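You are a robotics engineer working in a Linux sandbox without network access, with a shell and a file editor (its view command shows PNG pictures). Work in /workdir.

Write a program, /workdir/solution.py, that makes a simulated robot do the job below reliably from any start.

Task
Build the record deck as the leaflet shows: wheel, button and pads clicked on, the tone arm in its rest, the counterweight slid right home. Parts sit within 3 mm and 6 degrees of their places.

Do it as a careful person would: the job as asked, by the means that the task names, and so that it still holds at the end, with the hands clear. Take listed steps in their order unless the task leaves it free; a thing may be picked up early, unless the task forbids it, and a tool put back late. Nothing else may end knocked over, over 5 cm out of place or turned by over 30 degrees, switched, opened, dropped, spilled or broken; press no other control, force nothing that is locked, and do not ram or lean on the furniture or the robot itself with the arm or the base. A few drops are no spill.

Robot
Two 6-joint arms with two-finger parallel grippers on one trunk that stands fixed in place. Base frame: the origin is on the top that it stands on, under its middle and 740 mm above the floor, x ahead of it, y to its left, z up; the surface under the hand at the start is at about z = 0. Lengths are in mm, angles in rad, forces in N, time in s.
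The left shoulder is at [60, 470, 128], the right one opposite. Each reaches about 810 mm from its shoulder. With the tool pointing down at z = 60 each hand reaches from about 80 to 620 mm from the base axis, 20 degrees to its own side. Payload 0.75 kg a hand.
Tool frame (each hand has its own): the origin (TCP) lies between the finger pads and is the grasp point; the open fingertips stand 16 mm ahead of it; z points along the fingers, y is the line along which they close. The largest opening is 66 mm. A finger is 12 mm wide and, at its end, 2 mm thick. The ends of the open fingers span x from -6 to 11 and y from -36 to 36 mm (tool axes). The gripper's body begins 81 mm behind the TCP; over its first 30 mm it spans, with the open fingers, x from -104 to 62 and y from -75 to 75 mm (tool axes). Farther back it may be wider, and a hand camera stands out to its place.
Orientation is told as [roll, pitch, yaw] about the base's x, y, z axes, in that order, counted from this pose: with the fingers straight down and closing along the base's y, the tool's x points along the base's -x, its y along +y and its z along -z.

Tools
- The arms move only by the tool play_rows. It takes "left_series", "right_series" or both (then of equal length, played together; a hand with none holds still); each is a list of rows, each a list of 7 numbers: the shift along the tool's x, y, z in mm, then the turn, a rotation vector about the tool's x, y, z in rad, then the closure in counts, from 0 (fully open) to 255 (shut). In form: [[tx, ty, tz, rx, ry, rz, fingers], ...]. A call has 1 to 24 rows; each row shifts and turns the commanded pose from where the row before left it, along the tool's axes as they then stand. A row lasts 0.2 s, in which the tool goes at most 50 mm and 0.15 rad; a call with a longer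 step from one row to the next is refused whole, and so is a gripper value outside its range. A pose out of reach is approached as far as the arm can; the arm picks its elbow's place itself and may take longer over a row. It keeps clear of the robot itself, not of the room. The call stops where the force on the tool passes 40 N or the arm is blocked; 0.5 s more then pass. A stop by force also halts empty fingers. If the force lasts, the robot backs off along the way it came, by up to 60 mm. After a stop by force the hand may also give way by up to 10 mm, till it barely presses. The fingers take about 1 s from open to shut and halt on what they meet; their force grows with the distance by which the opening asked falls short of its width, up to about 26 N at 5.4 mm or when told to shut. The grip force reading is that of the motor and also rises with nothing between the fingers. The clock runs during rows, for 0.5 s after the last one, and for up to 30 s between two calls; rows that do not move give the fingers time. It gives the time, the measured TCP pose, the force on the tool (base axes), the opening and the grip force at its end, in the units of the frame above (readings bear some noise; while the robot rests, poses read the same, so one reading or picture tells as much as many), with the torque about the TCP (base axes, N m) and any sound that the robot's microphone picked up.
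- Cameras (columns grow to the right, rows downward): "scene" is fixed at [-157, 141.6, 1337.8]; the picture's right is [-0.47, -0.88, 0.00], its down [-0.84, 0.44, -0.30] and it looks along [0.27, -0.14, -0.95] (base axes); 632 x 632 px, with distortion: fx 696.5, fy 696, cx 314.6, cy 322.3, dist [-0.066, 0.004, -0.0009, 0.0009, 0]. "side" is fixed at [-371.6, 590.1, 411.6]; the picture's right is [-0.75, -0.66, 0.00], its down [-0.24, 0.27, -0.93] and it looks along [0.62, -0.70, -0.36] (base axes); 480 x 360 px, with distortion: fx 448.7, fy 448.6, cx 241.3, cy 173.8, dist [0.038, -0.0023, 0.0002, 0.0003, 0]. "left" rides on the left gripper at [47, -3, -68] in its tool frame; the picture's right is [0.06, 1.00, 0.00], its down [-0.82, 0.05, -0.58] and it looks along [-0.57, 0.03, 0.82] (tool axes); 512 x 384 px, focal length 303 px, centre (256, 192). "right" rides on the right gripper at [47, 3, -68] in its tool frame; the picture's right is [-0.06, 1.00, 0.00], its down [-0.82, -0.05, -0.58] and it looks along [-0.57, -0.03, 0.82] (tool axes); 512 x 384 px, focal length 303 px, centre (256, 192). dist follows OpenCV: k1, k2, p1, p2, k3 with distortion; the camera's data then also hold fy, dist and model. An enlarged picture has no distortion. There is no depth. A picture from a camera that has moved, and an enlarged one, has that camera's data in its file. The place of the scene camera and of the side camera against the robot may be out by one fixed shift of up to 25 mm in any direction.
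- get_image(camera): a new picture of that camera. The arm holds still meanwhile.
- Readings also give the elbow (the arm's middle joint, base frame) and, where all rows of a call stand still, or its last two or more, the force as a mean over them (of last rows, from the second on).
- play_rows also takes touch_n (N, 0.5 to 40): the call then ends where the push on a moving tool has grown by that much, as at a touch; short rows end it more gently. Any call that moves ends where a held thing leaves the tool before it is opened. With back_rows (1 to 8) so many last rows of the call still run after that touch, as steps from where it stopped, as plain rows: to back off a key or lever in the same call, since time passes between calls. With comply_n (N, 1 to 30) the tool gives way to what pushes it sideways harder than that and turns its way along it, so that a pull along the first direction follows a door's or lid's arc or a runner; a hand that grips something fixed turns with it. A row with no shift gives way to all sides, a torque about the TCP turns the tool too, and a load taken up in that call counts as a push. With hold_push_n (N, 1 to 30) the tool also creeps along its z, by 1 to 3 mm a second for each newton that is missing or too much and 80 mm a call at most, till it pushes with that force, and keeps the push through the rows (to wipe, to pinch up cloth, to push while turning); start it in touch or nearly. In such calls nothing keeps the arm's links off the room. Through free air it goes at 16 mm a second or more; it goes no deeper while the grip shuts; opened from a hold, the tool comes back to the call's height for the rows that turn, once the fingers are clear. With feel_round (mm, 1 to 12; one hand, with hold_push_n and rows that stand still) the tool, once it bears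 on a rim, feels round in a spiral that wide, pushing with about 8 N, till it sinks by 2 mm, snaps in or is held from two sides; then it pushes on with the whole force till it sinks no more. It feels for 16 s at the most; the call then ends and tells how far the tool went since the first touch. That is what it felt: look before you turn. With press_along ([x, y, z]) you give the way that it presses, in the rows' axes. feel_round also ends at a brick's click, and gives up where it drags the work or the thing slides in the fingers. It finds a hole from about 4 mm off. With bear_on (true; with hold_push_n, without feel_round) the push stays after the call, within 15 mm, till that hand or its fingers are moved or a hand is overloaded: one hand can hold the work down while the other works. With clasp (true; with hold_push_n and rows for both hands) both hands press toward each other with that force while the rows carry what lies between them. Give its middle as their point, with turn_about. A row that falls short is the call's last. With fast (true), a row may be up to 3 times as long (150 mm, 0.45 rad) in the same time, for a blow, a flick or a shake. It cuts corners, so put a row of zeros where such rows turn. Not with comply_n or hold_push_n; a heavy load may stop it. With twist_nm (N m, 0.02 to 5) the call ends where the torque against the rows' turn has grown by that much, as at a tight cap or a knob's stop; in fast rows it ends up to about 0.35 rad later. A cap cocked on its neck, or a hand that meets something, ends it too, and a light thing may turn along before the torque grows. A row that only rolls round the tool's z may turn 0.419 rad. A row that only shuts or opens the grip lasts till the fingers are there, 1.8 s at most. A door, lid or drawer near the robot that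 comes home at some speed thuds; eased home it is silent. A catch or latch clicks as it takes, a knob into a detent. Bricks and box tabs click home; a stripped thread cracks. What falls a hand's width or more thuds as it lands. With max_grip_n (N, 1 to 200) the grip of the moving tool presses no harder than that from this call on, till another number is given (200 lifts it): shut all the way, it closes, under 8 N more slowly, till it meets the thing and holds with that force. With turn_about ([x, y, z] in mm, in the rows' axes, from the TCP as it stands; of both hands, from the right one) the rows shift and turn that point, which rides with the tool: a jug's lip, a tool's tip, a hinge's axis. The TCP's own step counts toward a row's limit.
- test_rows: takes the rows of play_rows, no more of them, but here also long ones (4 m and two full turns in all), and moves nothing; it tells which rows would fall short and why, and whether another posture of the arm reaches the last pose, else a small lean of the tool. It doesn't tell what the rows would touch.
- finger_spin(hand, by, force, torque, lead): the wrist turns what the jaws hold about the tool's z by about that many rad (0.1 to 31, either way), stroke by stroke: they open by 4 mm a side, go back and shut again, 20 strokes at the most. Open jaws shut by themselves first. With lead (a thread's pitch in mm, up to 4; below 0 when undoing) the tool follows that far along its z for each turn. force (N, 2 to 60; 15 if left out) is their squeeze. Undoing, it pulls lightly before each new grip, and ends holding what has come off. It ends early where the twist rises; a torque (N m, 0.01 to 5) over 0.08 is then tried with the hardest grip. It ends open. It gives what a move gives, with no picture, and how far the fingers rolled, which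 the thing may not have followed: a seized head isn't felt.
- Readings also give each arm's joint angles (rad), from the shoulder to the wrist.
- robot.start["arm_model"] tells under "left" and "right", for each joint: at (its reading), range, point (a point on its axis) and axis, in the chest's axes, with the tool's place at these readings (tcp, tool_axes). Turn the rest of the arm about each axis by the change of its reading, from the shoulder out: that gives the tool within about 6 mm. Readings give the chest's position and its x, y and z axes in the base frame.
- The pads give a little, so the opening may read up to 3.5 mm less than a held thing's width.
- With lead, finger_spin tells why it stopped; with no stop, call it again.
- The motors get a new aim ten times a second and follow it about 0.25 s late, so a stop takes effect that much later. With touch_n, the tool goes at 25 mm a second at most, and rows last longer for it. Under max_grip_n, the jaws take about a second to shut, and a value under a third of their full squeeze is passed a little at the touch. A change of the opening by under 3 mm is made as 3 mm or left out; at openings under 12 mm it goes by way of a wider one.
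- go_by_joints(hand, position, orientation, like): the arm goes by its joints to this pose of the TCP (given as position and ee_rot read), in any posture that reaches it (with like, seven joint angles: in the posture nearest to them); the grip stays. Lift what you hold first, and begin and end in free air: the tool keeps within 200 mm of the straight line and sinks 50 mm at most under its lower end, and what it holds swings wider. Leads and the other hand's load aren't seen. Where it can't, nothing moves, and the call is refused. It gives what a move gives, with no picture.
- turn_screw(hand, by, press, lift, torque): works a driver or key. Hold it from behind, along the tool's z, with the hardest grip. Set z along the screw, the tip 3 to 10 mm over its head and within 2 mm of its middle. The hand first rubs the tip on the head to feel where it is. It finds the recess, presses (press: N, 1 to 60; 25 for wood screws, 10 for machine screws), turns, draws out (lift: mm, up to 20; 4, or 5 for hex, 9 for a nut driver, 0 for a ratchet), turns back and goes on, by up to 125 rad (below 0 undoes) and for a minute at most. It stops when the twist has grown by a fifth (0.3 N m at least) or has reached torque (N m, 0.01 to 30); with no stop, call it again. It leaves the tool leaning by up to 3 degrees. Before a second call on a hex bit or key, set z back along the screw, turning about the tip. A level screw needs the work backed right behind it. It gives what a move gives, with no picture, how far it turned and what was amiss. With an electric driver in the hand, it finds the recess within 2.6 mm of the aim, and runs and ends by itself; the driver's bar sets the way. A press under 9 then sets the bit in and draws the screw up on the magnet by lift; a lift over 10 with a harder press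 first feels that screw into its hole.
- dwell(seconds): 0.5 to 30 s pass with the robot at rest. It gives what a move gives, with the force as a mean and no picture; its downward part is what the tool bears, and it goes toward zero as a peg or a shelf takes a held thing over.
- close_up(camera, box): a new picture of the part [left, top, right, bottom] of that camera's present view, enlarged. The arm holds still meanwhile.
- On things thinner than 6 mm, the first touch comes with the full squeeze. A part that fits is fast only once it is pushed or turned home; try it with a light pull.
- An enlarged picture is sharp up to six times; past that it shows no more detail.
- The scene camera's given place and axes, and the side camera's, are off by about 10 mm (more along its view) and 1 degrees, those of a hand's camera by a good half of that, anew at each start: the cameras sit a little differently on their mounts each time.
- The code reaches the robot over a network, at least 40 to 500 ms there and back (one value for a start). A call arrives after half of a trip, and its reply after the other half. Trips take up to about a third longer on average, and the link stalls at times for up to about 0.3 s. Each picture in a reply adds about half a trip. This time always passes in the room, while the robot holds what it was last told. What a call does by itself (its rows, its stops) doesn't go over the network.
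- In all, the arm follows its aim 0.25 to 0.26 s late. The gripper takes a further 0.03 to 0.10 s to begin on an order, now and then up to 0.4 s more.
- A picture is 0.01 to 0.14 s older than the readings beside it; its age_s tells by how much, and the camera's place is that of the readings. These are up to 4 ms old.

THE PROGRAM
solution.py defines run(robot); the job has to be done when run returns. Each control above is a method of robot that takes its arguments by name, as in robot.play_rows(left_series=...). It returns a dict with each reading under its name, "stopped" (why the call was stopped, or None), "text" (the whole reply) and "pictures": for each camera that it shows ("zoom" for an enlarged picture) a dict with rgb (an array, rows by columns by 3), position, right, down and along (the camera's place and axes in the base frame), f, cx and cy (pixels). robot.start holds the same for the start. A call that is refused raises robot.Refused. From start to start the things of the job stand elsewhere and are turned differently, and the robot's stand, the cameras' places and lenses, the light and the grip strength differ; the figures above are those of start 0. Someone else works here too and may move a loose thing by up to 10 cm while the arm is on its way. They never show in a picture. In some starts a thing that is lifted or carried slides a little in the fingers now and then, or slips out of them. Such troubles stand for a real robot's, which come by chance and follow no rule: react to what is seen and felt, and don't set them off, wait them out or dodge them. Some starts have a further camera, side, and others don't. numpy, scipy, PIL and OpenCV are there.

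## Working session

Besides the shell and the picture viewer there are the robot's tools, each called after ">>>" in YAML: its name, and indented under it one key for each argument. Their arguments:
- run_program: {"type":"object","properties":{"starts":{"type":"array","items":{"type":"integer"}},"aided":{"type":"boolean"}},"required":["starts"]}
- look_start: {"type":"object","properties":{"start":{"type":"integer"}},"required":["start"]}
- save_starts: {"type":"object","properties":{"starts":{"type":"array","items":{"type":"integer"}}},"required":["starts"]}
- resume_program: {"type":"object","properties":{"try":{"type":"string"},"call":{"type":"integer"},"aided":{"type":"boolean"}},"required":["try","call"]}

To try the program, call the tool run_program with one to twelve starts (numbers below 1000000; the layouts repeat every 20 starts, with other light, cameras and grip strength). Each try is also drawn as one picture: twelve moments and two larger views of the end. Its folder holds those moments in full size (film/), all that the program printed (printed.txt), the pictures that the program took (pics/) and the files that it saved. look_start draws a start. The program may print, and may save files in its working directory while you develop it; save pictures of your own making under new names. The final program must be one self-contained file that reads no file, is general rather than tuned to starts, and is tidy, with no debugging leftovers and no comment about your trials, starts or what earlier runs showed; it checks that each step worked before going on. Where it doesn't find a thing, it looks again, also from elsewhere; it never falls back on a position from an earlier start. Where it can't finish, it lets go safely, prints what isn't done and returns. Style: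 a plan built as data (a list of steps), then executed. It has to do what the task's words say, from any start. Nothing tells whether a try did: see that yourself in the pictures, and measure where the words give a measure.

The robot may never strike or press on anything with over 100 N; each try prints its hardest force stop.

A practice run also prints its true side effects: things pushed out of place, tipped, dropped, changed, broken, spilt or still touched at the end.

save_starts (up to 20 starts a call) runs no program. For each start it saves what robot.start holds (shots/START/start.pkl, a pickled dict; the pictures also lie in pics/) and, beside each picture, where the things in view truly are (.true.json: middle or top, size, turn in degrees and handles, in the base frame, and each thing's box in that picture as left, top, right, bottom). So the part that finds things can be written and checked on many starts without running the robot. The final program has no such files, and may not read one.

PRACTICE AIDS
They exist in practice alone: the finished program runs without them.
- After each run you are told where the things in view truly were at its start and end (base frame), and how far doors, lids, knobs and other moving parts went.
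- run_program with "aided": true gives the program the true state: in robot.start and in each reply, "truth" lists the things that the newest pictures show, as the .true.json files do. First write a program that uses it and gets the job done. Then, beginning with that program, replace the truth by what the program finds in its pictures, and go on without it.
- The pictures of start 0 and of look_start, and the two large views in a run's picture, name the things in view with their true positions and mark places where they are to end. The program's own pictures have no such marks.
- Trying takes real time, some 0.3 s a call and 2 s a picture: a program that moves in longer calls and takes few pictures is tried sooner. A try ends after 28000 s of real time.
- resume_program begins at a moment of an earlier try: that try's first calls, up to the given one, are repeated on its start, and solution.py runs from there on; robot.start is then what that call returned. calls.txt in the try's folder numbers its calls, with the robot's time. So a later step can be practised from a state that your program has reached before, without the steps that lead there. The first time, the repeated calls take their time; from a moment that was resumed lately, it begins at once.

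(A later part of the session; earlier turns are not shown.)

```bash
cd /workdir; cat src/00_head.py src/10_geometry.py src/20_shapes.py src/30_views.py
```

```text
import collections
import functools
import itertools
import math
import re

import cv2
import numpy as np
from scipy.spatial.transform import Rotation
# ---------------------------------------------------------------- geometry

X, Y, Z = np.eye(3)
DEG = math.pi / 180


def unit(v):
    v = np.asarray(v, float)
    return v / (np.linalg.norm(v, axis=-1, keepdims=True) + 1e-12)


def norm(v):
    return float(np.linalg.norm(v))


def turn(vector):
    """The rotation matrix of a rotation vector."""
    return cv2.Rodrigues(np.asarray(vector, float))[0]


def turn_of(rotation):
    return Rotation.from_matrix(rotation[:3, :3]).as_rotvec()


def angle_between(a, b):
    return math.acos(float(np.clip(unit(a) @ unit(b), -1, 1)))


def swing(a, b):
    """The shortest rotation that takes direction a to direction b."""
    axis = np.cross(a, b)
    if norm(axis) < 1e-9:
        axis = np.cross(a, X if abs(unit(a)[0]) < 0.9 else Y)
    return turn(unit(axis) * angle_between(a, b))


def wrap(angle, period=2 * math.pi):
    return (angle + period / 2) % period - period / 2


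def pose(position=(0, 0, 0), rotation=None):
    T = np.eye(4)
    T[:3, 3] = position
    if rotation is not None:
        T[:3, :3] = rotation
    return T


def inv(T):
    return pose(-T[:3, :3].T @ T[:3, 3], T[:3, :3].T)


def apply(T, points):
    return np.asarray(points, float) @ T[:3, :3].T + T[:3, 3]


def shifted(T, shift):
    return pose(T[:3, 3] + shift, T[:3, :3])


def nudged(T, step, about=None):
    """T shifted by step[:3] and turned by step[3:] about a point, all in the outer frame."""
    about = T[:3, 3] if about is None else about
    R = turn(step[3:])
    return pose(about + step[:3] + R @ (T[:3, 3] - about), R @ T[:3, :3])


def difference(A, B):
    """The step that nudges B onto A."""
    return np.r_[A[:3, 3] - B[:3, 3], turn_of(A[:3, :3] @ B[:3, :3].T)]


def heading(T):
    return math.atan2(T[1, 0], T[0, 0])
# ---------------------------------------------------------------- solids and their outlines

class Lathe:
    """A turned solid about its z axis: an outer profile of (radius, z), and rims of its bore."""

    def __init__(self, profile, rims=(), bore=0.0, place=None, paint=None):
        self.profile = np.array(profile, float)
        self.rims = np.unique(np.array(list(profile) + list(rims), float), axis=0)
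        self.bore = bore
        self.place = np.eye(4) if place is None else place
        self.back = inv(self.place)
        self.paint = paint

    def depth(self, points):
        """How far points lie inside (below zero: outside)."""
        p = apply(self.back, points)
        r, z = np.hypot(p[..., 0], p[..., 1]), p[..., 2]
        radii, heights = self.profile.T
        radial = np.interp(z, heights + 1e-6 * np.arange(len(heights)), radii) - r
        if self.bore:
            radial = np.minimum(radial, r - self.bore)
        return np.minimum(radial, np.minimum(z - heights[0], heights[-1] - z))

    def outline(self, eye, step):
        points, tangents = [], []
        for r, z in self.rims:
            n = max(12, int(2 * math.pi * r / step))
            a = (np.arange(n) + 0.5) * 2 * math.pi / n
            points.append(np.c_[r * np.cos(a), r * np.sin(a), np.full(n, z)])
            tangents.append(np.c_[-np.sin(a), np.cos(a), np.zeros(n)])
        e = apply(self.back, eye)
        for (r0, z0), (r1, z1) in zip(self.profile, self.profile[1:]):
            if z1 - z0 < 1.5 or abs(r1 - r0) > 1e-6 or math.hypot(e[0], e[1]) < 1.05 * r0:
                continue
            n = max(2, int((z1 - z0) / step))
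            z = z0 + (np.arange(n) + 0.5) * (z1 - z0) / n
            for side in (-1, 1):
                a = math.atan2(e[1], e[0]) + side * math.acos(r0 / math.hypot(e[0], e[1]))
                points.append(np.c_[np.full(n, r0 * math.cos(a)), np.full(n, r0 * math.sin(a)), z])
                tangents.append(np.tile(Z, (n, 1)))
        return apply(self.place, np.vstack(points)), np.vstack(tangents) @ self.place[:3, :3].T

    def pieces(self):
        """The corners of convex pieces that make up the solid."""
        a = np.linspace(0, 2 * math.pi, 25)
        circle = np.c_[np.cos(a), np.sin(a), np.zeros(25)]
        for (r0, z0), (r1, z1) in zip(self.profile, self.profile[1:]):
            rims = np.array([r * circle + z * Z for r, z in ((r0, z0), (r1, z1), (self.bore, z0), (self.bore, z1))])
            for sector in [rims[:, k:k + 2] for k in range(24)] if self.bore > 20 else [rims[:2]] if z1 > z0 else []:
                yield apply(self.place, sector.reshape(-1, 3))

    def skin(self, step):
        """Points all over the surface, with their normals."""
        points, normals = [], []
        closed = np.vstack([[self.bore, self.profile[0, 1]], self.profile, [self.bore, self.profile[-1, 1]]])
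        for p, q in zip(closed, closed[1:]):
            if norm(q - p) < 1e-6:
                continue
            along = unit(q - p)
            m = max(1, round(norm(q - p) / step))
            for r, z in p + np.outer((np.arange(m) + 0.5) / m, q - p):
                a = np.linspace(0, 2 * math.pi, max(4, int(2 * math.pi * r / step)), endpoint=False)
                points.append(np.c_[r * np.cos(a), r * np.sin(a), np.full(len(a), z)])
                normals.append(np.c_[along[1] * np.cos(a), along[1] * np.sin(a), np.full(len(a), -along[0])])
        return apply(self.place, np.vstack(points)), np.vstack(normals) @ self.place[:3, :3].T


class Prism:
    """A convex solid with eight corners, ordered like those of a box (z slowest, y fastest)."""

    FACES = ((0, 1, 3, 2), (4, 5, 7, 6), (0, 1, 5, 4), (2, 3, 7, 6), (0, 2, 6, 4), (1, 3, 7, 5))

    def __init__(self, corners, place=None, paint=None):
        self.corners = apply(np.eye(4) if place is None else place, corners)
        self.faces = self.corners[np.array(self.FACES)]
        normals = unit(np.cross(self.faces[:, 2] - self.faces[:, 0], self.faces[:, 3] - self.faces[:, 1]))
        outward = self.faces.mean(axis=1) - self.corners.mean(axis=0)
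        self.normals = normals * np.sign((normals * outward).sum(axis=1))[:, None]
        self.levels = np.einsum("fi,fci->fc", self.normals, self.faces).max(axis=1)
        self.paint = paint

    def depth(self, points):
        return (self.levels - points @ self.normals.T).min(axis=-1)

    def outline(self, eye, step):
        points, tangents = [], []
        for i, j in itertools.combinations(range(8), 2):
            if i ^ j in (1, 2, 4):
                edge = self.corners[j] - self.corners[i]
                n = max(2, min(60, int(norm(edge) / step)))
                points.append(self.corners[i] + np.outer((np.arange(n) + 0.5) / n, edge))
                tangents.append(np.tile(unit(edge), (n, 1)))
        return np.vstack(points), np.vstack(tangents)

    def pieces(self):
        yield self.corners

    def skin(self, step):
        points, normals = [], []
        for (a, b, c, d), normal in zip(self.faces, self.normals):
            u, v = (np.linspace(0, 1, 2 + int(norm(e) / step))[:, None] for e in (b - a, d - a))
            near, far = a + u * (b - a), d + u * (c - d)
            points.append((near[:, None] + v * (far - near)[:, None]).reshape(-1, 3))
            normals.append(np.tile(normal, (len(points[-1]), 1)))
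        return np.vstack(points), np.vstack(normals)


def block(low, high, **more):
    xs, ys, zs = zip(low, high)
    return Prism([(x, y, z) for z in zs for x in xs for y in ys], **more)


class Shape:
    """A rigid thing made of solids."""

    RAY = np.r_[0.4, 0.8, 1.4, 2.2, 3.2, np.arange(4.5, 30, 2), np.arange(31, 90, 4)]

    def __init__(self, *solids):
        self.solids = solids
        self.corners = np.vstack([piece for s in solids for piece in s.pieces()])

    def depth(self, points):
        return np.max([s.depth(points) for s in self.solids], axis=0)

    def hides(self, points, eye, reach=1.0):
        """Which points the shape hides from the eye."""
        rays = points[:, None] + unit(eye - points)[:, None] * (reach * self.RAY)[:, None]
        return (self.depth(rays) > 0.06).any(axis=1)

    def outline(self, eye, step):
        """Points and tangents of the edges that are seen from the eye."""
        parts = [s.outline(eye, step) for s in self.solids]
        points, tangents = (np.vstack(p) for p in zip(*parts))
        seen = ~self.hides(points, eye) & (self.depth(points) < 0.06)
        return points[seen], tangents[seen]
# ---------------------------------------------------------------- pictures and edge fitting

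class View:
    """One undistorted picture with the pose of its camera (x right, y down, z along)."""

    def __init__(self, picture, camera=None):
        self.rgb = np.asarray(picture["rgb"], np.float32)
        self.f, self.centre = float(picture["f"]), np.array([picture["cx"], picture["cy"]]) - 0.5
        axes = Rotation.from_matrix(np.c_[picture["right"], picture["down"], picture["along"]]).as_matrix()
        self.told = pose(picture["position"], axes)
        self.camera = self.told if camera is None else camera
        self.size = np.array(self.rgb.shape[1::-1])
        self.covered = np.zeros(self.rgb.shape[:2], np.uint8)
        self.blurs = {}

    @property
    def eye(self):
        return self.camera[:3, 3]

    def pixels(self, points):
        p = apply(inv(self.camera), points)
        return self.centre + self.f * p[..., :2] / np.maximum(p[..., 2:], 1.0)

    def on_level(self, pixels, z):
        """Where the rays through some pixels meet the level z."""
        flat = (np.asarray(pixels, float) - self.centre) / self.f
        rays = np.concatenate([flat, np.ones_like(flat[..., :1])], axis=-1) @ self.camera[:3, :3].T
        return self.eye + rays * (z - self.eye[2]) / rays[..., 2:]

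    def shows(self, pixels, margin=2):
        inside = ((pixels > margin) & (pixels < self.size - 1 - margin)).all(axis=-1)
        at = np.clip(np.round(pixels), 0, self.size - 1).astype(int)
        return inside & (self.covered[at[..., 1], at[..., 0]] == 0)

    def cover(self, shape, T):
        """Marks the part of the picture that a shape (with a little margin) fills."""
        for solid in shape.solids:
            for corners in solid.pieces():
                hull = cv2.convexHull(np.round(np.clip(self.pixels(apply(T, corners)), -9999, 9999)).astype(np.int32))
                cv2.fillConvexPoly(self.covered, hull, 1)
                cv2.polylines(self.covered, [hull], True, 1, max(1, round(self.f / 50)))

    def box_round(self, pixels):
        """A box for an enlarged picture that holds these pixels."""
        low, high = np.clip(pixels.min(axis=0), 0, self.size), np.clip(pixels.max(axis=0), 0, self.size)
        size = self.size * np.clip(((high - low) / self.size).max(), 1 / 6, 1)
        corner = np.clip((low + high - size) / 2, 0, self.size - size)
        return [int(round(v)) for v in (*corner, *(corner + size))]

    def colours(self, pixels, blur=0.8):
        if blur not in self.blurs:
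            self.blurs[blur] = cv2.GaussianBlur(self.rgb, (0, 0), blur)
        grid = np.asarray(pixels, np.float32).reshape(len(pixels), -1, 2)
        found = cv2.remap(self.blurs[blur], grid, None, cv2.INTER_LINEAR, borderMode=cv2.BORDER_REPLICATE)
        return found.reshape(*np.shape(pixels)[:-1], 3)

    def trace(self, points, tangents):
        """Pixels and unit normals of edge points, and which of them the picture shows."""
        pixels = self.pixels(points)
        along = self.pixels(points + 0.05 * tangents) - pixels
        scale = 0.05 * self.f / np.linalg.norm(points - self.eye, axis=1)
        keep = self.shows(pixels) & (np.linalg.norm(along, axis=1) > 0.2 * scale)
        return pixels, unit(along)[:, ::-1] * (1, -1), keep

    def slopes(self, pixels, normals, reach):
        """Offsets along each normal, and the edge strength (0 to 1) at each of them."""
        pitch = max(0.5, reach / 16)
        blur = 0.8 if pitch < 1 else 1.5 if pitch < 2 else 3.0
        offsets = np.arange(-round(reach / pitch) - 2, round(reach / pitch) + 3) * pitch
        line = pixels[:, None] + offsets[:, None] * normals[:, None]
        side = normals[:, None, ::-1] * (2 * blur, -2 * blur)
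        colour = sum(self.colours(line + k * side, blur) for k in (-1, 0, 1)) / 3
        slope = np.linalg.norm(colour[:, 2:] - colour[:, :-2], axis=2) * blur / (2 * pitch)
        slope *= self.shows(line[:, 1:-1], 1)
        return offsets[1:-1], slope


def edge_peaks(view, pixels, normals, reach):
    """The places (sub-pixel) and strengths of the edges that cross each normal."""
    offsets, slope = view.slopes(pixels, normals, reach)
    left, mid, right = slope[:, :-2], slope[:, 1:-1], slope[:, 2:]
    peak = (mid >= left) & (mid > right) & (left > 0) & (right > 0)
    shift = 0.5 * (left - right) / np.minimum(left - 2 * mid + right, -1e-6)
    places = offsets[1:-1] + np.where(peak, shift, 0) * (offsets[1] - offsets[0])
    strength = np.maximum(mid - 1.0, 0)
    return places, np.where(peak, strength / (strength + 6.0), 0)


def edge_rows(view, points, normals, about):
    """How the pixels of points move along their normals under a step about a point."""
    p = apply(inv(view.camera), points)
    pull = np.c_[normals, -(normals * p[:, :2]).sum(axis=1) / p[:, 2]] * view.f / p[:, 2:]
    pull = pull @ view.camera[:3, :3].T
    return np.c_[pull, np.cross(points - about, pull)]


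def seen_edges(shape, T, view, step, hidden=None):
    points, tangents = shape.outline(apply(inv(T), view.eye), step)
    points, tangents = apply(T, points), tangents @ T[:3, :3].T
    pixels, normals, keep = view.trace(points, tangents)
    if hidden is not None and keep.any():
        keep[keep] = ~hidden(points[keep], view.eye)
    return points[keep], tangents[keep], pixels[keep], normals[keep]


Fit = collections.namedtuple("Fit", "T support evidence information")


def fit(shape, T, views, slack, reach, step=1.0, hidden=None, about=None):
    """Moves a shape from pose T onto the edges in some views.

    slack is the 6 x 6 covariance of the step (shift, turn about the point `about`), and
    reach is how far off, in mm, the edges may lie at first. Gives the pose, the edges' mean support
    (0 to 1), the length of those that are seen less of those that are missed, and the information
    matrix that they gave. Edges that lie in the dark aren't missed.
    """
    start, stiffness = T, np.linalg.inv(slack)
    centre = apply(inv(T), T[:3, 3] if about is None else about)
    finest = min(norm(T[:3, 3] - v.eye) / v.f for v in views)
    rounds = max(2, int(math.log(max(reach / (2.5 * finest), 1)) / math.log(1.7)) + 3)
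    for level in range(rounds):
        about, measured, light = apply(T, centre), [], []
        for view in views:
            points, _, pixels, normals = seen_edges(shape, T, view, step, hidden)
            if len(points) < 6:
                continue
            width = max(2.5, reach / 1.7 ** level * view.f / np.median(np.linalg.norm(points - view.eye, axis=1)))
            measured.append((edge_rows(view, points, normals, about), width,
                             *edge_peaks(view, pixels, normals, 1.5 * width)))
            light.append(view.colours(pixels, 3.0).max(axis=1))
        if not measured:
            return Fit(start, 0.0, 0.0, np.zeros((6, 6)))
        drift = np.r_[about - apply(start, centre), turn_of(T[:3, :3] @ start[:3, :3].T)]
        move = np.zeros(6)
        for spread in (0.6, 0.5, 0.4, 0.33):
            information, gain, scores = np.zeros((6, 6)), np.zeros(6), []
            for rows, width, places, strength in measured:
                sigma = spread * width
                weight = strength * np.exp(-0.5 * ((places - (rows @ move)[:, None]) / sigma) ** 2)
                scores.append(weight.max(axis=1))
                total = weight.sum(axis=1)
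                target = (weight * places).sum(axis=1) / (total + 1e-9)
                trust = scores[-1] / (scores[-1] + 0.25) / (4 * sigma ** 2)
                information += rows.T @ (rows * trust[:, None])
                gain += rows.T @ (trust * target)
            move = np.linalg.solve(information + stiffness, gain - stiffness @ drift)
        T, scores = nudged(T, move, about), np.concatenate(scores)
    lit = np.maximum(np.clip((np.concatenate(light) - 15) / 30, 0.05, 1), scores)
    return Fit(T, float(scores.sum() / lit.sum()), step * float((scores - 0.25 * lit).sum()), information)


def spread(shift, tilt, spin=None, axis=Z, rise=None):
    """A covariance for a step: shift in mm (rise: along the axis), tilt and spin about the axis in rad."""
    along = np.outer(axis, axis)
    across = np.eye(3) - along
    C = np.zeros((6, 6))
    C[:3, :3] = shift ** 2 * across + (shift if rise is None else rise) ** 2 * along
    C[3:, 3:] = tilt ** 2 * across + (tilt if spin is None else spin) ** 2 * along
    return C


class EdgeMap:
    """Edge strength by direction, in a shrunk picture."""

    BINS, UNSEEN = 12, 0.2

    def __init__(self, view, shrink):
        self.view, self.shrink = view, min(1.0, shrink)
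        size = np.round(view.size * self.shrink).astype(int)
        self.factor = size / view.size
        small = cv2.GaussianBlur(cv2.resize(view.rgb, size, interpolation=cv2.INTER_AREA), (0, 0), 0.7)
        gx, gy = (cv2.Scharr(small, cv2.CV_32F, *d) / 32 for d in ((1, 0), (0, 1)))
        xx, yy, xy = (gx * gx).sum(axis=2), (gy * gy).sum(axis=2), (gx * gy).sum(axis=2)
        slope, direction = np.sqrt(xx + yy), 0.5 * np.arctan2(2 * xy, xx - yy)
        slope = np.maximum(slope - np.maximum(1.0, 0.6 * cv2.blur(slope, (7, 7))), 0)
        covered = cv2.resize(view.covered.astype(np.float32), size, interpolation=cv2.INTER_AREA) > 0.3
        self.strength = np.where(covered, 0, slope / (slope + 3.0))
        maps = []
        for k in range(self.BINS):
            fitting = (self.strength * np.cos(direction - k * math.pi / self.BINS) ** 8).astype(np.float32)
            fitting = cv2.GaussianBlur(cv2.dilate(fitting, np.ones((2, 2))), (0, 0), 0.7)
            maps.append(np.maximum(fitting, self.UNSEEN * covered))
        self.maps, self.windows = np.round(255 * np.array(maps)).astype(np.uint8), {}

    def match(self, points, tangents, reach):
        """For each of some outlines: its best support, and the shift within reach (pixels) that gives it."""
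        r = max(1, int(reach * self.shrink))
        if r not in self.windows:
            padded = np.pad(self.maps, ((0, 0), (2 * r, 2 * r), (2 * r, 2 * r)), constant_values=255 * self.UNSEEN)
            self.windows[r] = np.lib.stride_tricks.sliding_window_view(padded, (2 * r + 1, 2 * r + 1), axis=(1, 2))
        pixels, normals, _ = self.view.trace(points.reshape(-1, 3), tangents.reshape(-1, 3))
        bins = np.round(np.arctan2(normals[:, 1], normals[:, 0]) / math.pi * self.BINS).astype(int) % self.BINS
        last = np.array(self.windows[r].shape[2:0:-1]) - 1
        x, y = np.clip(np.round((pixels + 0.5) * self.factor) + r, 0, last).astype(int).T
        total = self.windows[r][bins, y, x].reshape(*points.shape[:2], -1).sum(axis=1, dtype=np.uint32)
        y, x = np.divmod(total.argmax(axis=1), 2 * r + 1)
        return total.max(axis=1) / (255 * points.shape[1]), np.c_[x - r, y - r] / self.factor


def slide(shape, T, view, reach, step=1.5, hidden=None):
    """Pose T, shifted across the view by up to reach mm to where the shape's edges match best."""
    points, tangents = seen_edges(shape, T, view, step, hidden)[:2]
    if len(points) < 6:
        return T
    scale = view.f / float(np.median(apply(inv(view.camera), points)[:, 2]))
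    _, shifts = EdgeMap(view, 1.5 / step / scale).match(points[None], tangents[None], reach * scale)
    return shifted(T, view.camera[:3, :2] @ shifts[0] / scale)


def top_view(views, low, high, scale):
    """Pictures from one place, pieced together as if the camera had looked straight down on a part of the table."""
    eye, size = views[0].eye, np.round(np.subtract(high, low) * scale).astype(int)
    cy, cx = (high - eye[:2]) * scale
    top = View(dict(rgb=np.zeros((*size, 3)), f=scale * eye[2], cx=cx, cy=cy, position=eye, right=-Y, down=-X, along=-Z))
    points = top.on_level(np.dstack(np.meshgrid(*map(np.arange, top.size))), 0)
    total = np.zeros(size, np.float32)
    for view in views:
        pixels = view.pixels(points).astype(np.float32)
        inner = cv2.distanceTransform(np.pad(1 - view.covered[2:-2, 2:-2], 2), cv2.DIST_L1, 3)
        weight = cv2.remap(inner, pixels, None, cv2.INTER_LINEAR)
        top.rgb += weight[..., None] * cv2.remap(view.rgb, pixels, None, cv2.INTER_LINEAR)
        total += weight
    top.rgb /= np.maximum(total, 1e-6)[..., None]
    top.covered = cv2.dilate((total < 1).astype(np.uint8), np.ones((7, 7)))
    return top
```

```bash
cd /workdir; cat src/40_kinematics.py src/50_parts.py src/55_bench.py
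```

```text
# ---------------------------------------------------------------- the arms' kinematics

SHOULDER = {"left": np.array([60.0, 470, 128]), "right": np.array([60.0, -470, 128])}
JOINT_AXES = (Z, Y, Y, Z, Y, Z)
LINKS = np.array([[0, 0, 0], [59.5, 0, 300], [0, 0, 200], [0, 0, 100], [0, 0, 105], [0, 0, 94.9]])
JOINT_RANGE = np.array([[-175, 175], [-104, 70], [2, 178], [-175, 175], [-105, 126], [-175, 175]]) * DEG
TOOL_DOWN = np.diag([-1.0, 1.0, -1.0])
LINK_WEIGHTS = np.array([0, 0.8, 0.33, 0.4, 0.12, 0.55]) * 9.81e-3
LINK_MIDDLES = np.array([0, 0.7, 0.5, 0.5, 0.5, -0.3])
SAG = np.array([0, 0.21, 0.11, 0.95, 0.47, 0]) * DEG
FRICTION = np.array([0.17, 0.55, 0.48, 0.17, 0.27, 0.22]) * DEG
FRICTION_UNDER_LOAD = np.array([0, 0.09, 0, 0, 0, 0]) * DEG
STIFFNESS = np.array([3, 3.5, 7, 1.35, 2.5, 1.25]) / DEG


def chain(hand, q):
    """The six joints' places and axes, and the tool's pose."""
    p, R, places, axes = SHOULDER[hand], np.eye(3), [], []
    for angle, axis, link in zip(q, JOINT_AXES, LINKS):
        places.append(p)
        axes.append(R @ axis)
        R = R @ turn(axis * angle)
        p = p + R @ link
    return np.array(places), np.array(axes), pose(p, R)


def jacobian(hand, q):
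    places, axes, T = chain(hand, q)
    return np.c_[np.cross(axes, T[:3, 3] - places), axes].T


def postures(hand, T):
    """The elbow-up joint angles (two wrist flips) that put the tool at T; none if out of reach."""
    wrist = T[:3, 3] - T[:3, 2] * LINKS[4:, 2].sum() - SHOULDER[hand]
    upper, fore, bend = norm(LINKS[1]), LINKS[2:4, 2].sum(), math.atan2(LINKS[1, 0], LINKS[1, 2])
    cosine = (wrist @ wrist - upper ** 2 - fore ** 2) / (2 * upper * fore)
    if abs(cosine) > 0.995:
        return []
    elbow = math.acos(cosine)
    waist = math.atan2(wrist[1], wrist[0])
    shoulder = (math.atan2(math.hypot(wrist[0], wrist[1]), wrist[2]) - bend
                - math.atan2(fore * math.sin(elbow), upper + fore * cosine))
    M = (turn(Z * waist) @ turn(Y * (shoulder + elbow + bend))).T @ T[:3, :3]
    roll, pitch = math.atan2(M[1, 2], M[0, 2]), math.acos(float(np.clip(M[2, 2], -1, 1)))
    spin = math.atan2(M[2, 1], -M[2, 0])
    return [np.array([waist, shoulder, elbow + bend, wrap(roll + flip), math.cos(flip) * pitch, wrap(spin + flip)])
            for flip in (0, math.pi)]


def joint_room(q):
    """The least distance of any joint from its end."""
    return float(np.minimum(q - JOINT_RANGE[:, 0], JOINT_RANGE[:, 1] - q).min())


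def told_pose(reply, hand):
    return pose(reply[hand + "_position"], Rotation.from_euler("xyz", reply[hand + "_ee_rot"]).as_matrix() @ TOOL_DOWN)


def joint_signs(hand):
    return np.array([-1, 1, 1, -1, 1, -1]) if hand == "left" else np.ones(6)


def told_joints(reply, hand):
    return np.delete(np.array(reply[hand + "_joint angles"], float), 2) * joint_signs(hand)


def joints_at(hand, T, near):
    """The joint angles for T that lie nearest to some others (those themselves if T is out of reach)."""
    return min(postures(hand, T) or [near], key=lambda q: norm(q - near))


def slack_band(hand, q):
    """The middle and the half width of the band in which a joint's aim can lie without moving it."""
    places, axes, T = chain(hand, q)
    middles = places + (np.vstack([places[1:], T[:3, 3]]) - places) * LINK_MIDDLES[:, None]
    levers = np.array([LINK_WEIGHTS[j:] @ (middles[j:] - places[j]) for j in range(6)])
    torques = axes[:, 1] * levers[:, 0] - axes[:, 0] * levers[:, 1]
    return -SAG * torques, FRICTION + FRICTION_UNDER_LOAD * abs(torques)


def steering(levers, axis):
    """Two light joints that steer a point across an axis, and the least lever that they have."""
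    across = levers[:3] - np.outer(axis, axis @ levers[:3])
    pairs = [(pair, np.linalg.svd(across[:, pair], compute_uv=False)[-1]) for pair in ([3, 4], [0, 4], [0, 3])]
    return pairs[0] if pairs[0][1] > 85 else max(pairs, key=lambda pair: pair[1])
# ---------------------------------------------------------------- the kit and the gripper

def turned(*sections, start=0.0, low=0.0, high=0.0, **more):
    """A stack of cylinders, each given as (radius, top z), with chamfers at its low and high end."""
    profile = []
    for radius, top in sections:
        profile += [(radius, start), (radius, top)]
        start = top
    if low:
        r, z = profile[0]
        profile[:1] = [(r - low, z), (r, z + low)]
    if high:
        r, z = profile[-1]
        profile[-1:] = [(r, z - high), (r - high, z)]
    return Lathe(profile, **more)


def ring(radius, x, y):
    return Lathe([(radius, 0)] * 2, place=pose((x, y, 0)))


BEARING_AT, PILLAR_AT, REST_AT = (0, 35), (45, -95), (-35, -95)
WHEEL_AT, BUTTON_AT = (71.6, 106.7), (-79.15, -56)
DECK_HEIGHT = 38.0
THIRDS = [pose(rotation=turn(Z * k * 120 * DEG)) for k in range(3)]

PLINTH = Shape(block((-100, -135, -22), (100, 135, 0), paint="walnut"),
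               ring(8.5, *BEARING_AT), ring(6.1, *PILLAR_AT), ring(5.14, *REST_AT),
               *[turned((9, 2.6), (3, 14), high=1.2, place=pose((*at, 0))) for at in (WHEEL_AT, BUTTON_AT)])
BEARING = Shape(turned((7.9, 22), (12, 31), low=0.8, rims=[(5.35, 31), (4.2, 29.8), (4.2, 0)], bore=4.1, paint="brass"))
SPINDLE = Shape(turned((4, 31), (10, 39), (3.5, 73), low=0.8, high=1.7, paint="steel"))
WHEEL = Shape(turned((7, 16), rims=[(3.2, 0)], paint="brass"), turned((11.5, 30), start=16, high=0.8, paint="black"))
BUTTON = Shape(turned((13, 17), high=1.5, rims=[(3.2, 0)], paint="cream"))
PLATTER = Shape(turned((88, 13.8), rims=[(76.7, 0), (76.7, 13.8)], bore=76.65, paint="steel"),
                turned((17, 14), rims=[(3.6, 14)], bore=3.55, paint="steel"),
                *[block((14, -7.5, 0), (77.5, 7.5, 13.8), place=third, paint="steel") for third in THIRDS],
                *[turned((3, 21), start=13.8, high=1, place=third @ pose((56, 0, 0))) for third in THIRDS])
PAD = Shape(turned((11, 12), high=1.5, rims=[(3.2, 0)], paint="red"))
REST = Shape(turned((5, 21), (8, 56), low=0.8, paint="grey"), block((-4, -8.5, 56), (4, 8.5, 63.6), paint="grey"),
             block((-4, -8.5, 63.6), (4, -5, 72), paint="grey"), block((-4, 5, 63.6), (4, 8.5, 72), paint="grey"))
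PILLAR = Shape(turned((5.9, 22), (12, 28), (9, 60), low=1, paint="black"), turned((3, 72), start=60, high=1.5))
TONE_ARM = Shape(turned((11, 20), high=1.5, paint="steel"),
                 turned((4, 34), start=9, place=pose((0, 0, 8), swing(Z, X)), paint="steel"),
                 turned((3.5, 116), start=9, place=pose((0, 0, 8), swing(Z, -X)), paint="steel"),
                 block((-142, -7.8, 8), (-114.2, 7.8, 12), paint="black"), block((-140, -5, -3), (-122, 5, 8)))
WEIGHT = Shape(turned((11.4, 12), rims=[(5.2, 0), (4.2, 1), (5.2, 12), (4.2, 11)], bore=4.1, paint="brass"))

BOARD = block((-140, -110, 0), (140, 110, 8), paint="pine")
LEFT_BOARD = Shape(BOARD, turned((15, 20), start=8, place=pose((40, 0, 0))))
RIGHT_BOARD = Shape(BOARD, *[turned((r, top), start=8, rims=[(r - 5.3, top)], place=pose((x, 75, 0)))
                             for x, r, top in ((-100, 14, 18), (-35, 10, 24), (30, 12, 22), (95, 11, 22))],
                    turned((8, 22), start=8, place=pose((60, -65, 0))), block((-25, -75, 8), (-15, -55, 26)),
                    *[block((-25, y, 26), (-15, y + 5, 33)) for y in (-75, -60)],
                    *[block((63, y - 2, 8), (87, y + 2, 11)) for y in (17, -7)])


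class FingerEnd(Prism):
    """The last stretch of a finger, whose upper border is no edge."""

    def outline(self, eye, step):
        points, tangents = super().outline(eye, step)
        real = points[:, 2] > self.corners[0, 2] + 0.1
        return points[real], tangents[real]


def finger_pair(kind, opening, upper, lower):
    """Two mirrored prisms between sections given as (z, inner x from, to, inner y, outer x from, to, outer y)."""
    return [kind([(x, side * (opening / 2 + y), z) for z, x0, x1, inner, u0, u1, outer in (upper, lower)
                  for x, y in ((x0, inner), (u0, outer), (x1, inner), (u1, outer))]) for side in (-1, 1)]


FINGER_TIP = (14.8, -1.5, 8.9, 0, -1.5, 8.9, 0.5)
FINGER_WAIST = (-8, -10.5, 16, 2.6, -9, 13.6, 10.3)
FINGER_ROOT = (-52, -29, 30, 6, -25, 26, 28)


def finger_ends(opening):
    return Shape(*finger_pair(FingerEnd, opening, FINGER_WAIST, FINGER_TIP))


@functools.lru_cache(64)
def fingers(opening):
    return Shape(*finger_pair(Prism, opening, FINGER_WAIST, FINGER_TIP),
                 *finger_pair(Prism, opening, FINGER_ROOT, FINGER_WAIST))


PALM = Shape(block((-29, -75, -100), (29, 75, -56)), block((-104, -22, -138), (-25, 22, -92)),
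             block((25, -12, -93), (65, 12, -68)), block((-28, -35, -215), (28, 35, -100)))
# ---------------------------------------------------------------- what stands on the bench

class Thing:
    def __init__(self, name, shape, T):
        self.name, self.shape, self.T = name, shape, T

    @property
    def corners(self):
        return apply(self.T, self.shape.corners)


def around(points, margin):
    return (np.reshape(points, (-1, 1, 3)) + margin * np.vstack([np.eye(3), -np.eye(3)])).reshape(-1, 3)


def hidden_by(things):
    """A test of which points these things hide from an eye."""
    def hidden(points, eye):
        found = np.zeros(len(points), bool)
        rays = unit(eye - points)
        for thing in things:
            corners = thing.corners
            middle, radius = corners.mean(axis=0), norm(np.ptp(corners, axis=0)) / 2
            ahead = ((middle - points) * rays).sum(axis=1)
            near = (np.linalg.norm(np.cross(middle - points, rays), axis=1) < radius) & (ahead > -radius) & ~found
            if near.any():
                starts = points + rays * np.maximum(ahead - radius, 0)[:, None]
                found[near] = thing.shape.hides(apply(inv(thing.T), starts[near]), apply(inv(thing.T), eye))
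        return found
    return hidden


class Relief:
    """How high things stand over each square millimetre of the table, widened by some margins."""

    CORNER, SIZE = np.array([-150, -750]), np.array([950, 1500])
    MARGINS = (2, 4, 7, 11, 18)

    def __init__(self, things):
        pieces = [apply(t.T, corners) for t in things for solid in t.shape.solids for corners in solid.pieces()]
        height = np.zeros(self.SIZE[::-1], np.uint16)
        for corners in sorted(pieces, key=lambda c: c[:, 2].max()):
            hull = cv2.convexHull(np.round(corners[:, :2] - self.CORNER).astype(np.int32))
            cv2.fillConvexPoly(height, hull, max(0, round(corners[:, 2].max())))
        self.maps = {m: cv2.dilate(height, cv2.getStructuringElement(cv2.MORPH_ELLIPSE, (2 * m + 1, 2 * m + 1)))
                     for m in self.MARGINS}

    def under(self, points, margin):
        x, y = np.clip(np.round(points[:, :2] - self.CORNER).astype(int), 0, self.SIZE - 1).T
        return self.maps[margin][y, x].astype(float)

    def gap(self, points, margin):
        """The least height of some points over what lies within a margin of them."""
        return float((points[:, 2] - self.under(points, margin)).min())

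    def room(self, points, gap=1.0):
        """The widest margin that the points keep."""
        kept = 0
        for margin in self.MARGINS:
            if self.gap(points, margin) < gap:
                break
            kept = margin
        return kept


class Bench(dict):
    """The things on the table by their names, and which of them are seated on which."""

    def __init__(self):
        super().__init__()
        self.seated = {}

    def add(self, name, shape, T):
        self[name] = Thing(name, shape, T)

    def others(self, *things):
        return [thing for thing in self.values() if thing not in things]

    def relief(self, *without):
        return Relief(self.others(*without))

    def place(self, name, T):
        """Notes where a thing is; what is seated on it goes along."""
        step, self[name].T = T @ inv(self[name].T), T
        for part, onto in self.seated.items():
            if onto == name:
                self.place(part, step @ self[part].T)


@functools.lru_cache(None)
def gripper_points(opening):
    ends, roots = fingers(opening).solids[:2], fingers(opening).solids[2:]
    palm = [points + 3 * normals for points, normals in (solid.skin(12) for solid in PALM.solids)]
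    return np.vstack([s.skin(3.5)[0] for s in ends] + [s.skin(9)[0] for s in roots] + palm)


def link_points(hand, q):
    """Points round the forearm and the wrist."""
    places = chain(hand, q)[0]
    line = np.vstack([np.linspace(places[2], places[4], 12), np.linspace(places[4], places[5], 5)[:2]])
    return (line[:, None] + 36 * np.array([X, -X, Y, -Y, -Z])).reshape(-1, 3)
```

```bash
cd /workdir; cat src/60_hand.py src/75_plan.py src/80_shop.py
```

```text
# ---------------------------------------------------------------- one arm with its gripper and camera

# What an arm's readings don't tell: six joint offsets, a step of the camera's mount, a step of the arm's base.
FLAW_SPREAD = np.r_[np.array([0.5, 0.4, 0.4, 2, 2, 2]) * DEG, 5, 5, 5, np.full(3, 0.6 * DEG),
                    5, 4, 1.5, np.array([0.3, 0.4, 0.1]) * DEG]
FULL_OPENING = 66.0
SHAKE = 1.3


class Setback(Exception):
    """Something went otherwise than planned."""


def closure_for(opening):
    return int(np.clip(round(255 * (1 - opening / FULL_OPENING)), 0, 255))


class Hand:
    """Poses are true ones, in the base frame, unless they are called told (as the motors read them)."""

    def __init__(self, robot, name):
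        self.robot, self.name = robot, name
        self.flaws = np.zeros(len(FLAW_SPREAD))
        self.note(robot.start)
        self.told_mount = inv(self.told) @ View(robot.start["pictures"][name]).told
        self.aim, self.closure, self.trim = self.told, 0, np.zeros(6)
        self.load, self.load_pose, self.heard_click = None, None, False

    def note(self, reply):
        self.reply = reply
        self.told = told_pose(reply, self.name)
        self.q = joints_at(self.name, self.told, told_joints(reply, self.name))
        self.opening = reply[self.name + "_gripper_width"]
        return reply

    def tool_at(self, q, flaws=None):
        flaws = self.flaws if flaws is None else flaws
        return nudged(chain(self.name, q + flaws[:6])[2], flaws[12:], SHOULDER[self.name])

    def mount(self, flaws=None):
        return self.told_mount @ nudged(np.eye(4), (self.flaws if flaws is None else flaws)[6:12])

    @property
    def tool(self):
        return self.tool_at(self.q)

    @property
    def held(self):
        """The pose of the load."""
        return self.tool @ self.load_pose

    def postures(self, T):
        """The joint readings at which the tool truly is at T."""
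        base = nudged(np.eye(4), self.flaws[12:], SHOULDER[self.name])
        return [q - self.flaws[:6] for q in postures(self.name, inv(base) @ T)]

    def joints_for(self, T, near):
        return min(self.postures(T) or [near], key=lambda q: norm(q - near))

    def posture(self, T, near=None):
        """A sound posture for T (if given, close to another), or None."""
        sound = [q for q in self.postures(T) if joint_room(q) > 4 * DEG and abs(q[4]) > 10 * DEG and q[2] > 24 * DEG
                 and (near is None or (abs(q - near).max() < 50 * DEG and q[4] * near[4] > 0))]
        return min(sound, key=lambda q: abs(q[3]) + 0.4 * abs(q[5]), default=None)

    def body(self, opening=None):
        """Points on the gripper and on what it holds, in the tool's frame."""
        points = gripper_points(round(self.opening if opening is None else opening))
        return points if self.load is None else np.vstack([points, apply(self.load_pose, self.load.shape.corners)])

    def raised(self, q, level):
        """A posture like q in which the hand is above a level, drawn in if the arm would be too short."""
        T = self.tool_at(q)
        rise = level - apply(T, self.body())[:, 2].min()
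        inward = unit((SHOULDER[self.name] - chain(self.name, q)[0][4]) * (1, 1, 0))
        for draw in (0, 0.2, -0.2, 0.4, 0.7, -0.5, 1.0):
            higher = q if rise < 1 else self.posture(shifted(T, rise * (Z + draw * inward)), q)
            if higher is not None:
                return higher
        return None

    def is_clear(self, start, end, relief, margin, gap):
        """Whether the joints' straight way between two postures keeps clear of things."""
        body = self.body()
        return all(relief.gap(np.vstack([apply(self.tool_at(q), body), link_points(self.name, q)]), margin) > gap
                   for q in np.linspace(start, end, 2 + int(abs(end - start).max() / (2 * DEG))))

    def transit(self, goal, relief):
        """Goes to a posture: straight up, over everything by the joints, and straight down."""
        for level in (0, 70, 100, 130, 170, 220, 290):
            up, over = self.raised(self.q, level), self.raised(goal, level)
            if (up is not None and over is not None and self.is_clear(up, over, relief, 18, 22)
                    and self.is_clear(self.q, up, relief, 2, -4) and self.is_clear(over, goal, relief, 2, 0)):
                if up is not self.q:
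                    self.move((self.tool_at(up), 120))
                self.travel(over)
                if over is not goal:
                    self.move((self.tool_at(goal), 100))
                return
        raise Setback(f"the {self.name} arm has no clear way")

    def travel(self, q):
        """Goes by the joints to these readings."""
        middle, half = slack_band(self.name, q)
        ahead = q + middle + half * np.clip((q - self.q) / FRICTION, -1, 1)
        aim = chain(self.name, ahead)[2]
        self.arrive(self.robot.go_by_joints(
            hand=self.name, position=aim[:3, 3].tolist(),
            orientation=Rotation.from_matrix(aim[:3, :3] @ TOOL_DOWN).as_euler("xyz").tolist(),
            like=np.insert(ahead * joint_signs(self.name), 2, 0).tolist()), aim)

    def anchor(self):
        """Tells the arm to stay where it is, whatever it was aiming at."""
        self.travel(self.q)

    def play(self, aims, **options):
        """Plays rows through some aims for the joints."""
        rows, ends = [], [self.aim]
        for aim in aims:
            way = difference(chain(self.name, aim)[2], ends[-1])
            start, count = ends[-1], 1 + int(max(norm(way[:3]) / 48, norm(way[3:]) / 0.14))
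            for k in range(count):
                step = inv(ends[-1]) @ nudged(start, way * (k + 1) / count)
                shift, spin = step[:3, 3].round(1), turn_of(step).round(4)
                rows.append([*shift.tolist(), *spin.tolist(), self.closure])
                ends.append(ends[-1] @ pose(shift, turn(spin)))
        for first in range(0, len(rows), 24):
            reply = self.robot.play_rows(**{self.name + "_series": rows[first:first + 24]}, **options)
            self.arrive(reply, ends[min(first + 24, len(rows))])

    def arrive(self, reply, aim):
        self.note(reply)
        self.aim = self.told if reply["stopped"] else aim
        self.heard_click |= bool(re.search("heard.*(snap|click)", reply["text"]))
        if reply["stopped"] or "out of reach" in reply["text"]:
            raise Setback(reply["stopped"] or f"the {self.name} arm fell short")

    def move(self, *legs, loose=(), **options):
        """Goes straight from pose to pose; each leg is (pose, speed in mm a second).

        Each joint is led by what its friction will hold back, but the loose ones are shaken
        instead, so that they give way to the least push.
        """
        start, path = self.tool, [self.q]
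        for end, speed in legs:
            way = difference(end, start)
            count = 1 + int(max(norm(way[:3]) / (0.2 * speed), norm(way[3:]) / 0.12))
            for k in range(count):
                path.append(self.joints_for(nudged(start, way * (k + 1) / count), path[-1]))
            start = end
        aims = []
        for k in [*range(1, len(path)), len(path) - 1]:
            middle, half = slack_band(self.name, path[k])
            ways = np.clip((path[min(k + 1, len(path) - 1)] - path[max(k - 2, 0)]) / (0.25 * FRICTION), -1, 1)
            ways[list(loose)] = SHAKE * (-1) ** len(aims)
            aims.append(path[k] + middle + self.trim + half * ways)
        self.play(aims + [path[-1] + middle + self.trim], **options)

    def levers(self, point):
        """How a point that rides with the tool moves, and how the tool turns, with each joint."""
        J = jacobian(self.name, self.q)
        return np.vstack([J[:3] + np.cross(J[3:].T, point - self.tool[:3, 3]).T, J[3:]])

    def light_joints(self, axis):
        return steering(jacobian(self.name, self.q), axis)[0]

    def ease(self, change, loose, rows=6, bend=0.0):
        """Changes the posture by a little while the loose joints are shaken free of their friction.

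        bend is how far the joints' aims have to lead for a force that the tool is to put on something.
        """
        middle, half = slack_band(self.name, self.q)
        change = change * min(1.0, 3 * DEG / (abs(change).max() + 1e-9))
        ways, rest = np.sign(change), self.q + middle + self.trim + bend
        aims = []
        for k in range(rows):
            ways[loose] = SHAKE * (-1) ** k
            aims.append(rest + change * min(1, (k + 1) / (rows - 3)) + half * ways)
        self.play(aims + [rest + change])

    def correction(self, rider, goal, with_turn):
        """The change of a few joints that takes a frame riding with the tool to a goal: one drives it along
        the goal's z axis, two light ones steer it, and the last may turn it about that axis."""
        axis, light, now = goal[:3, 2], self.light_joints(goal[:3, 2]), self.tool @ rider
        levers, way = self.levers(now[:3, 3]), difference(goal, now)
        drive = max((j for j in range(3) if j not in light), key=lambda j: abs(np.linalg.det(levers[:3, [j, *light]])))
        joints, change = [drive, *light, 5][:3 + with_turn], np.zeros(6)
        rows, wanted = np.vstack([levers[:3], axis @ levers[3:]]), np.r_[way[:3], axis @ way[3:]]
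        change[joints] = np.linalg.solve(rows[:len(joints), joints], wanted[:len(joints)])
        return change, joints[1:]

    def miss(self, rider, goal):
        """Where a frame riding with the tool stands against a goal, in the goal's axes."""
        return difference(inv(goal) @ self.tool @ rider, np.eye(4))

    def settle(self, rider, goal, with_turn=False):
        """Lines a riding frame up with a goal's z axis, and learns by how much the light joints fall short."""
        for _ in range(6):
            change, light = self.correction(rider, goal @ pose(self.miss(rider, goal)[2] * Z), with_turn)
            change[[j not in light for j in range(6)]] = 0
            wanted = self.q + change
            self.ease(change, light)
            self.trim[light] = np.clip(self.trim + 0.6 * (wanted - self.q), -DEG, DEG)[light]
            miss = self.miss(rider, goal)
            if norm(miss[:2]) < 0.4 and not (with_turn and abs(miss[5]) > 0.3 * DEG):
                return

    def drive(self, rider, goal, most, with_turn=False):
        """Drives a riding frame down a goal's z axis in short strokes, pressing harder while it lags.

        Ends at the goal, at a click, or where the most force gets it no farther; gives the way that is left.
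        """
        force, stroke = 0.0, 3.0
        left = self.miss(rider, goal)[2]
        while left > 0.3 and not self.heard_click:
            stroke = min(stroke, left + 1)
            levers = self.levers((self.tool @ rider)[:3, 3])[:3]
            self.ease(*self.correction(rider, goal @ pose((left - stroke) * Z), with_turn),
                      bend=-1e-3 * force * (goal[:3, 2] @ levers) / STIFFNESS)
            gained, left = left - self.miss(rider, goal)[2], self.miss(rider, goal)[2]
            if gained < 0.5 and force >= most:
                break
            lag = 1 - gained / stroke
            force = float(np.clip(force + (5 * lag if lag > 0.3 or lag < 0 else 0), 0, most))
            stroke = 3.0 if lag > 0.3 or force else 6.0
        return left

    def set_opening(self, opening, **options):
        self.closure = closure_for(opening)
        self.play([self.q + slack_band(self.name, self.q)[0] + self.trim], **options)

    def view_of(self, picture):
        view = View(picture)
        view.q = joints_at(self.name, view.told @ inv(self.told_mount), self.q)
        view.tool = self.tool_at(view.q)
        view.camera = view.tool @ self.mount()
        view.cover(fingers(self.opening), view.tool)
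        return view

    def look(self, points=None):
        """The camera's whole picture, or an enlarged one of the part that holds some points."""
        if points is None:
            return self.view_of(self.robot.get_image(camera=self.name)["pictures"][self.name])
        whole = View(self.robot.start["pictures"][self.name], self.tool @ self.mount())
        box = whole.box_round(whole.pixels(points))
        return self.view_of(self.robot.close_up(camera=self.name, box=box)["pictures"]["zoom"])


class Calibration:
    """Finds both arms' flaws and the plinth's place from pictures of the plinth and of the fingers."""

    def __init__(self, hands, plinth):
        self.hands, self.guess, self.plinth = list(hands), plinth, plinth
        self.sightings = []

    def add(self, hand, view, T, information, floor, of_fingers=False):
        """Notes that a view shows the plinth (or the fingers) at T, with a covariance floor."""
        covariance = np.linalg.inv(information + 1e-6 * np.eye(6)) + floor
        whitening = np.linalg.cholesky(np.linalg.inv(covariance)).T
        self.sightings.append((hand, view.q, view.camera, T, whitening, of_fingers))

    def unpack(self, x):
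        flaws = dict(zip(self.hands, x[3:].reshape(len(self.hands), -1) * FLAW_SPREAD))
        return flaws, nudged(self.guess, np.r_[30 * x[:2], 0, 0, 0, 2 * DEG * x[2]])

    def misfits(self, x):
        flaws, plinth = self.unpack(x)
        found = []
        for hand, q, camera, T, whitening, of_fingers in self.sightings:
            seen = inv(hand.mount(flaws[hand]))
            if not of_fingers:
                seen = seen @ inv(hand.tool_at(q, flaws[hand])) @ plinth
            found.append(whitening @ difference(camera @ seen, T))
        return np.array(found)

    def solve(self):
        x = np.zeros(3 + len(self.hands) * len(FLAW_SPREAD))
        for tolerance in (1e6, 300, 30, 12):
            misfits = self.misfits(x)
            trust = np.repeat(1 / (1 + (misfits ** 2).sum(axis=1) / tolerance), 6)
            J = np.array([(self.misfits(x + 1e-4 * e) - misfits).ravel() / 1e-4 for e in np.eye(len(x))]).T
            x -= np.linalg.solve(J.T @ (J * trust[:, None]) + np.eye(len(x)), J.T @ (trust * misfits.ravel()) + x)
        flaws, self.plinth = self.unpack(x)
        for hand in self.hands:
            hand.flaws = flaws[hand]
        return np.linalg.norm(self.misfits(x), axis=1)
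# ---------------------------------------------------------------- the leaflet's steps

# A part goes onto another, to a seat in that one's frame, by sliding a depth along the seat's z axis.
Step = collections.namedtuple("Step", "part onto seat depth clicks", defaults=[False])

PLAN = [
    Step("bearing", "plinth", pose((*BEARING_AT, -21)), 21),
    Step("spindle", "bearing", pose(), 31),
    Step("wheel", "plinth", pose((*WHEEL_AT, 2.6)), 11.4, clicks=True),
    Step("button", "plinth", pose((*BUTTON_AT, 2.6)), 11.4, clicks=True),
    Step("platter", "spindle", pose((0, 0, 39)), 34),
    Step("pad 1", "platter", THIRDS[0] @ pose((56, 0, 13.8)), 7.2, clicks=True),
    Step("pad 2", "platter", THIRDS[2] @ pose((56, 0, 13.8)), 7.2, clicks=True),
    Step("pad 3", "platter", THIRDS[1] @ pose((56, 0, 13.8)), 7.2, clicks=True),
    Step("rest", "plinth", pose((*REST_AT, -21)), 21),
    Step("pillar", "plinth", pose((*PILLAR_AT, -21)), 21),
    Step("tone arm", "pillar", pose((0, 0, 60)), 12),
    Step("weight", "tone arm", pose((11, 0, 8), swing(Z, X)), 23),
]


def kind_of(name):
    return KINDS[name.rstrip(" 123")]
# ---------------------------------------------------------------- the robot at its bench

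PARKED = {"left": pose((330, 560, 260), TOOL_DOWN), "right": pose((330, -560, 260), TOOL_DOWN)}


class Shop:
    """Both hands and what is known of the bench."""

    def __init__(self, robot):
        self.robot, self.bench = robot, Bench()
        self.hands = [Hand(robot, name) for name in SHOULDER]

    def park(self, hand):
        if norm(hand.tool[:3, 3] - PARKED[hand.name][:3, 3]) > 40:
            hand.transit(hand.posture(PARKED[hand.name]), self.bench.relief(hand.load))

    def go(self, hand, T, near=None):
        """Takes a hand to a pose, with the other one out of the way."""
        q = hand.posture(T, near)
        if q is None:
            raise Setback(f"the {hand.name} arm can't get there")
        for other in self.hands:
            if other is not hand:
                self.park(other)
        hand.transit(q, self.bench.relief(hand.load))

    def confirm(self, part, hand, moved=False):
        """Measures a loose part from where the hand is; it has to be about where it was thought to be."""
        view = hand.look(around(part.corners, 10))
        hidden, middle = hidden_by(self.bench.others(part)), part.corners.mean(axis=0)
        upright, is_round = abs(part.T[2, 2]) > 0.999, kind_of(part.name).is_round
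        slack = spread(3, (0.4 if upright else 3) * DEG, (1e-4 if upright and is_round else 4 * DEG), rise=1.2)
        starts = (part.T, slide(part.shape, part.T, view, 10, 0.7, hidden))
        T, support, *_ = max((fit(part.shape, T, [view], slack, 3, 0.6, hidden, middle) for T in starts), key=lambda f: f.evidence)
        if support < 0.25:
            raise Setback("it isn't where it was")
        way, part.T = norm(apply(T @ inv(part.T), middle) - middle), T
        if way > 5 and not moved:
            raise Setback("it has been moved")

    def refit(self, thing, views, about, *ignored):
        """Measures anew where a standing thing is."""
        slack = spread(1.5, 1e-4, 1e-4 if thing.name in ("bearing", "spindle", "pillar") else 0.6 * DEG, rise=0.02)
        T, support, *_ = fit(thing.shape, thing.T, views, slack, 2, 0.8, hidden_by(self.bench.others(thing, *ignored)), about)
        if support < 0.2:
            raise Setback(f"the {thing.name} isn't where it was")
        self.bench.place(thing.name, T)
```

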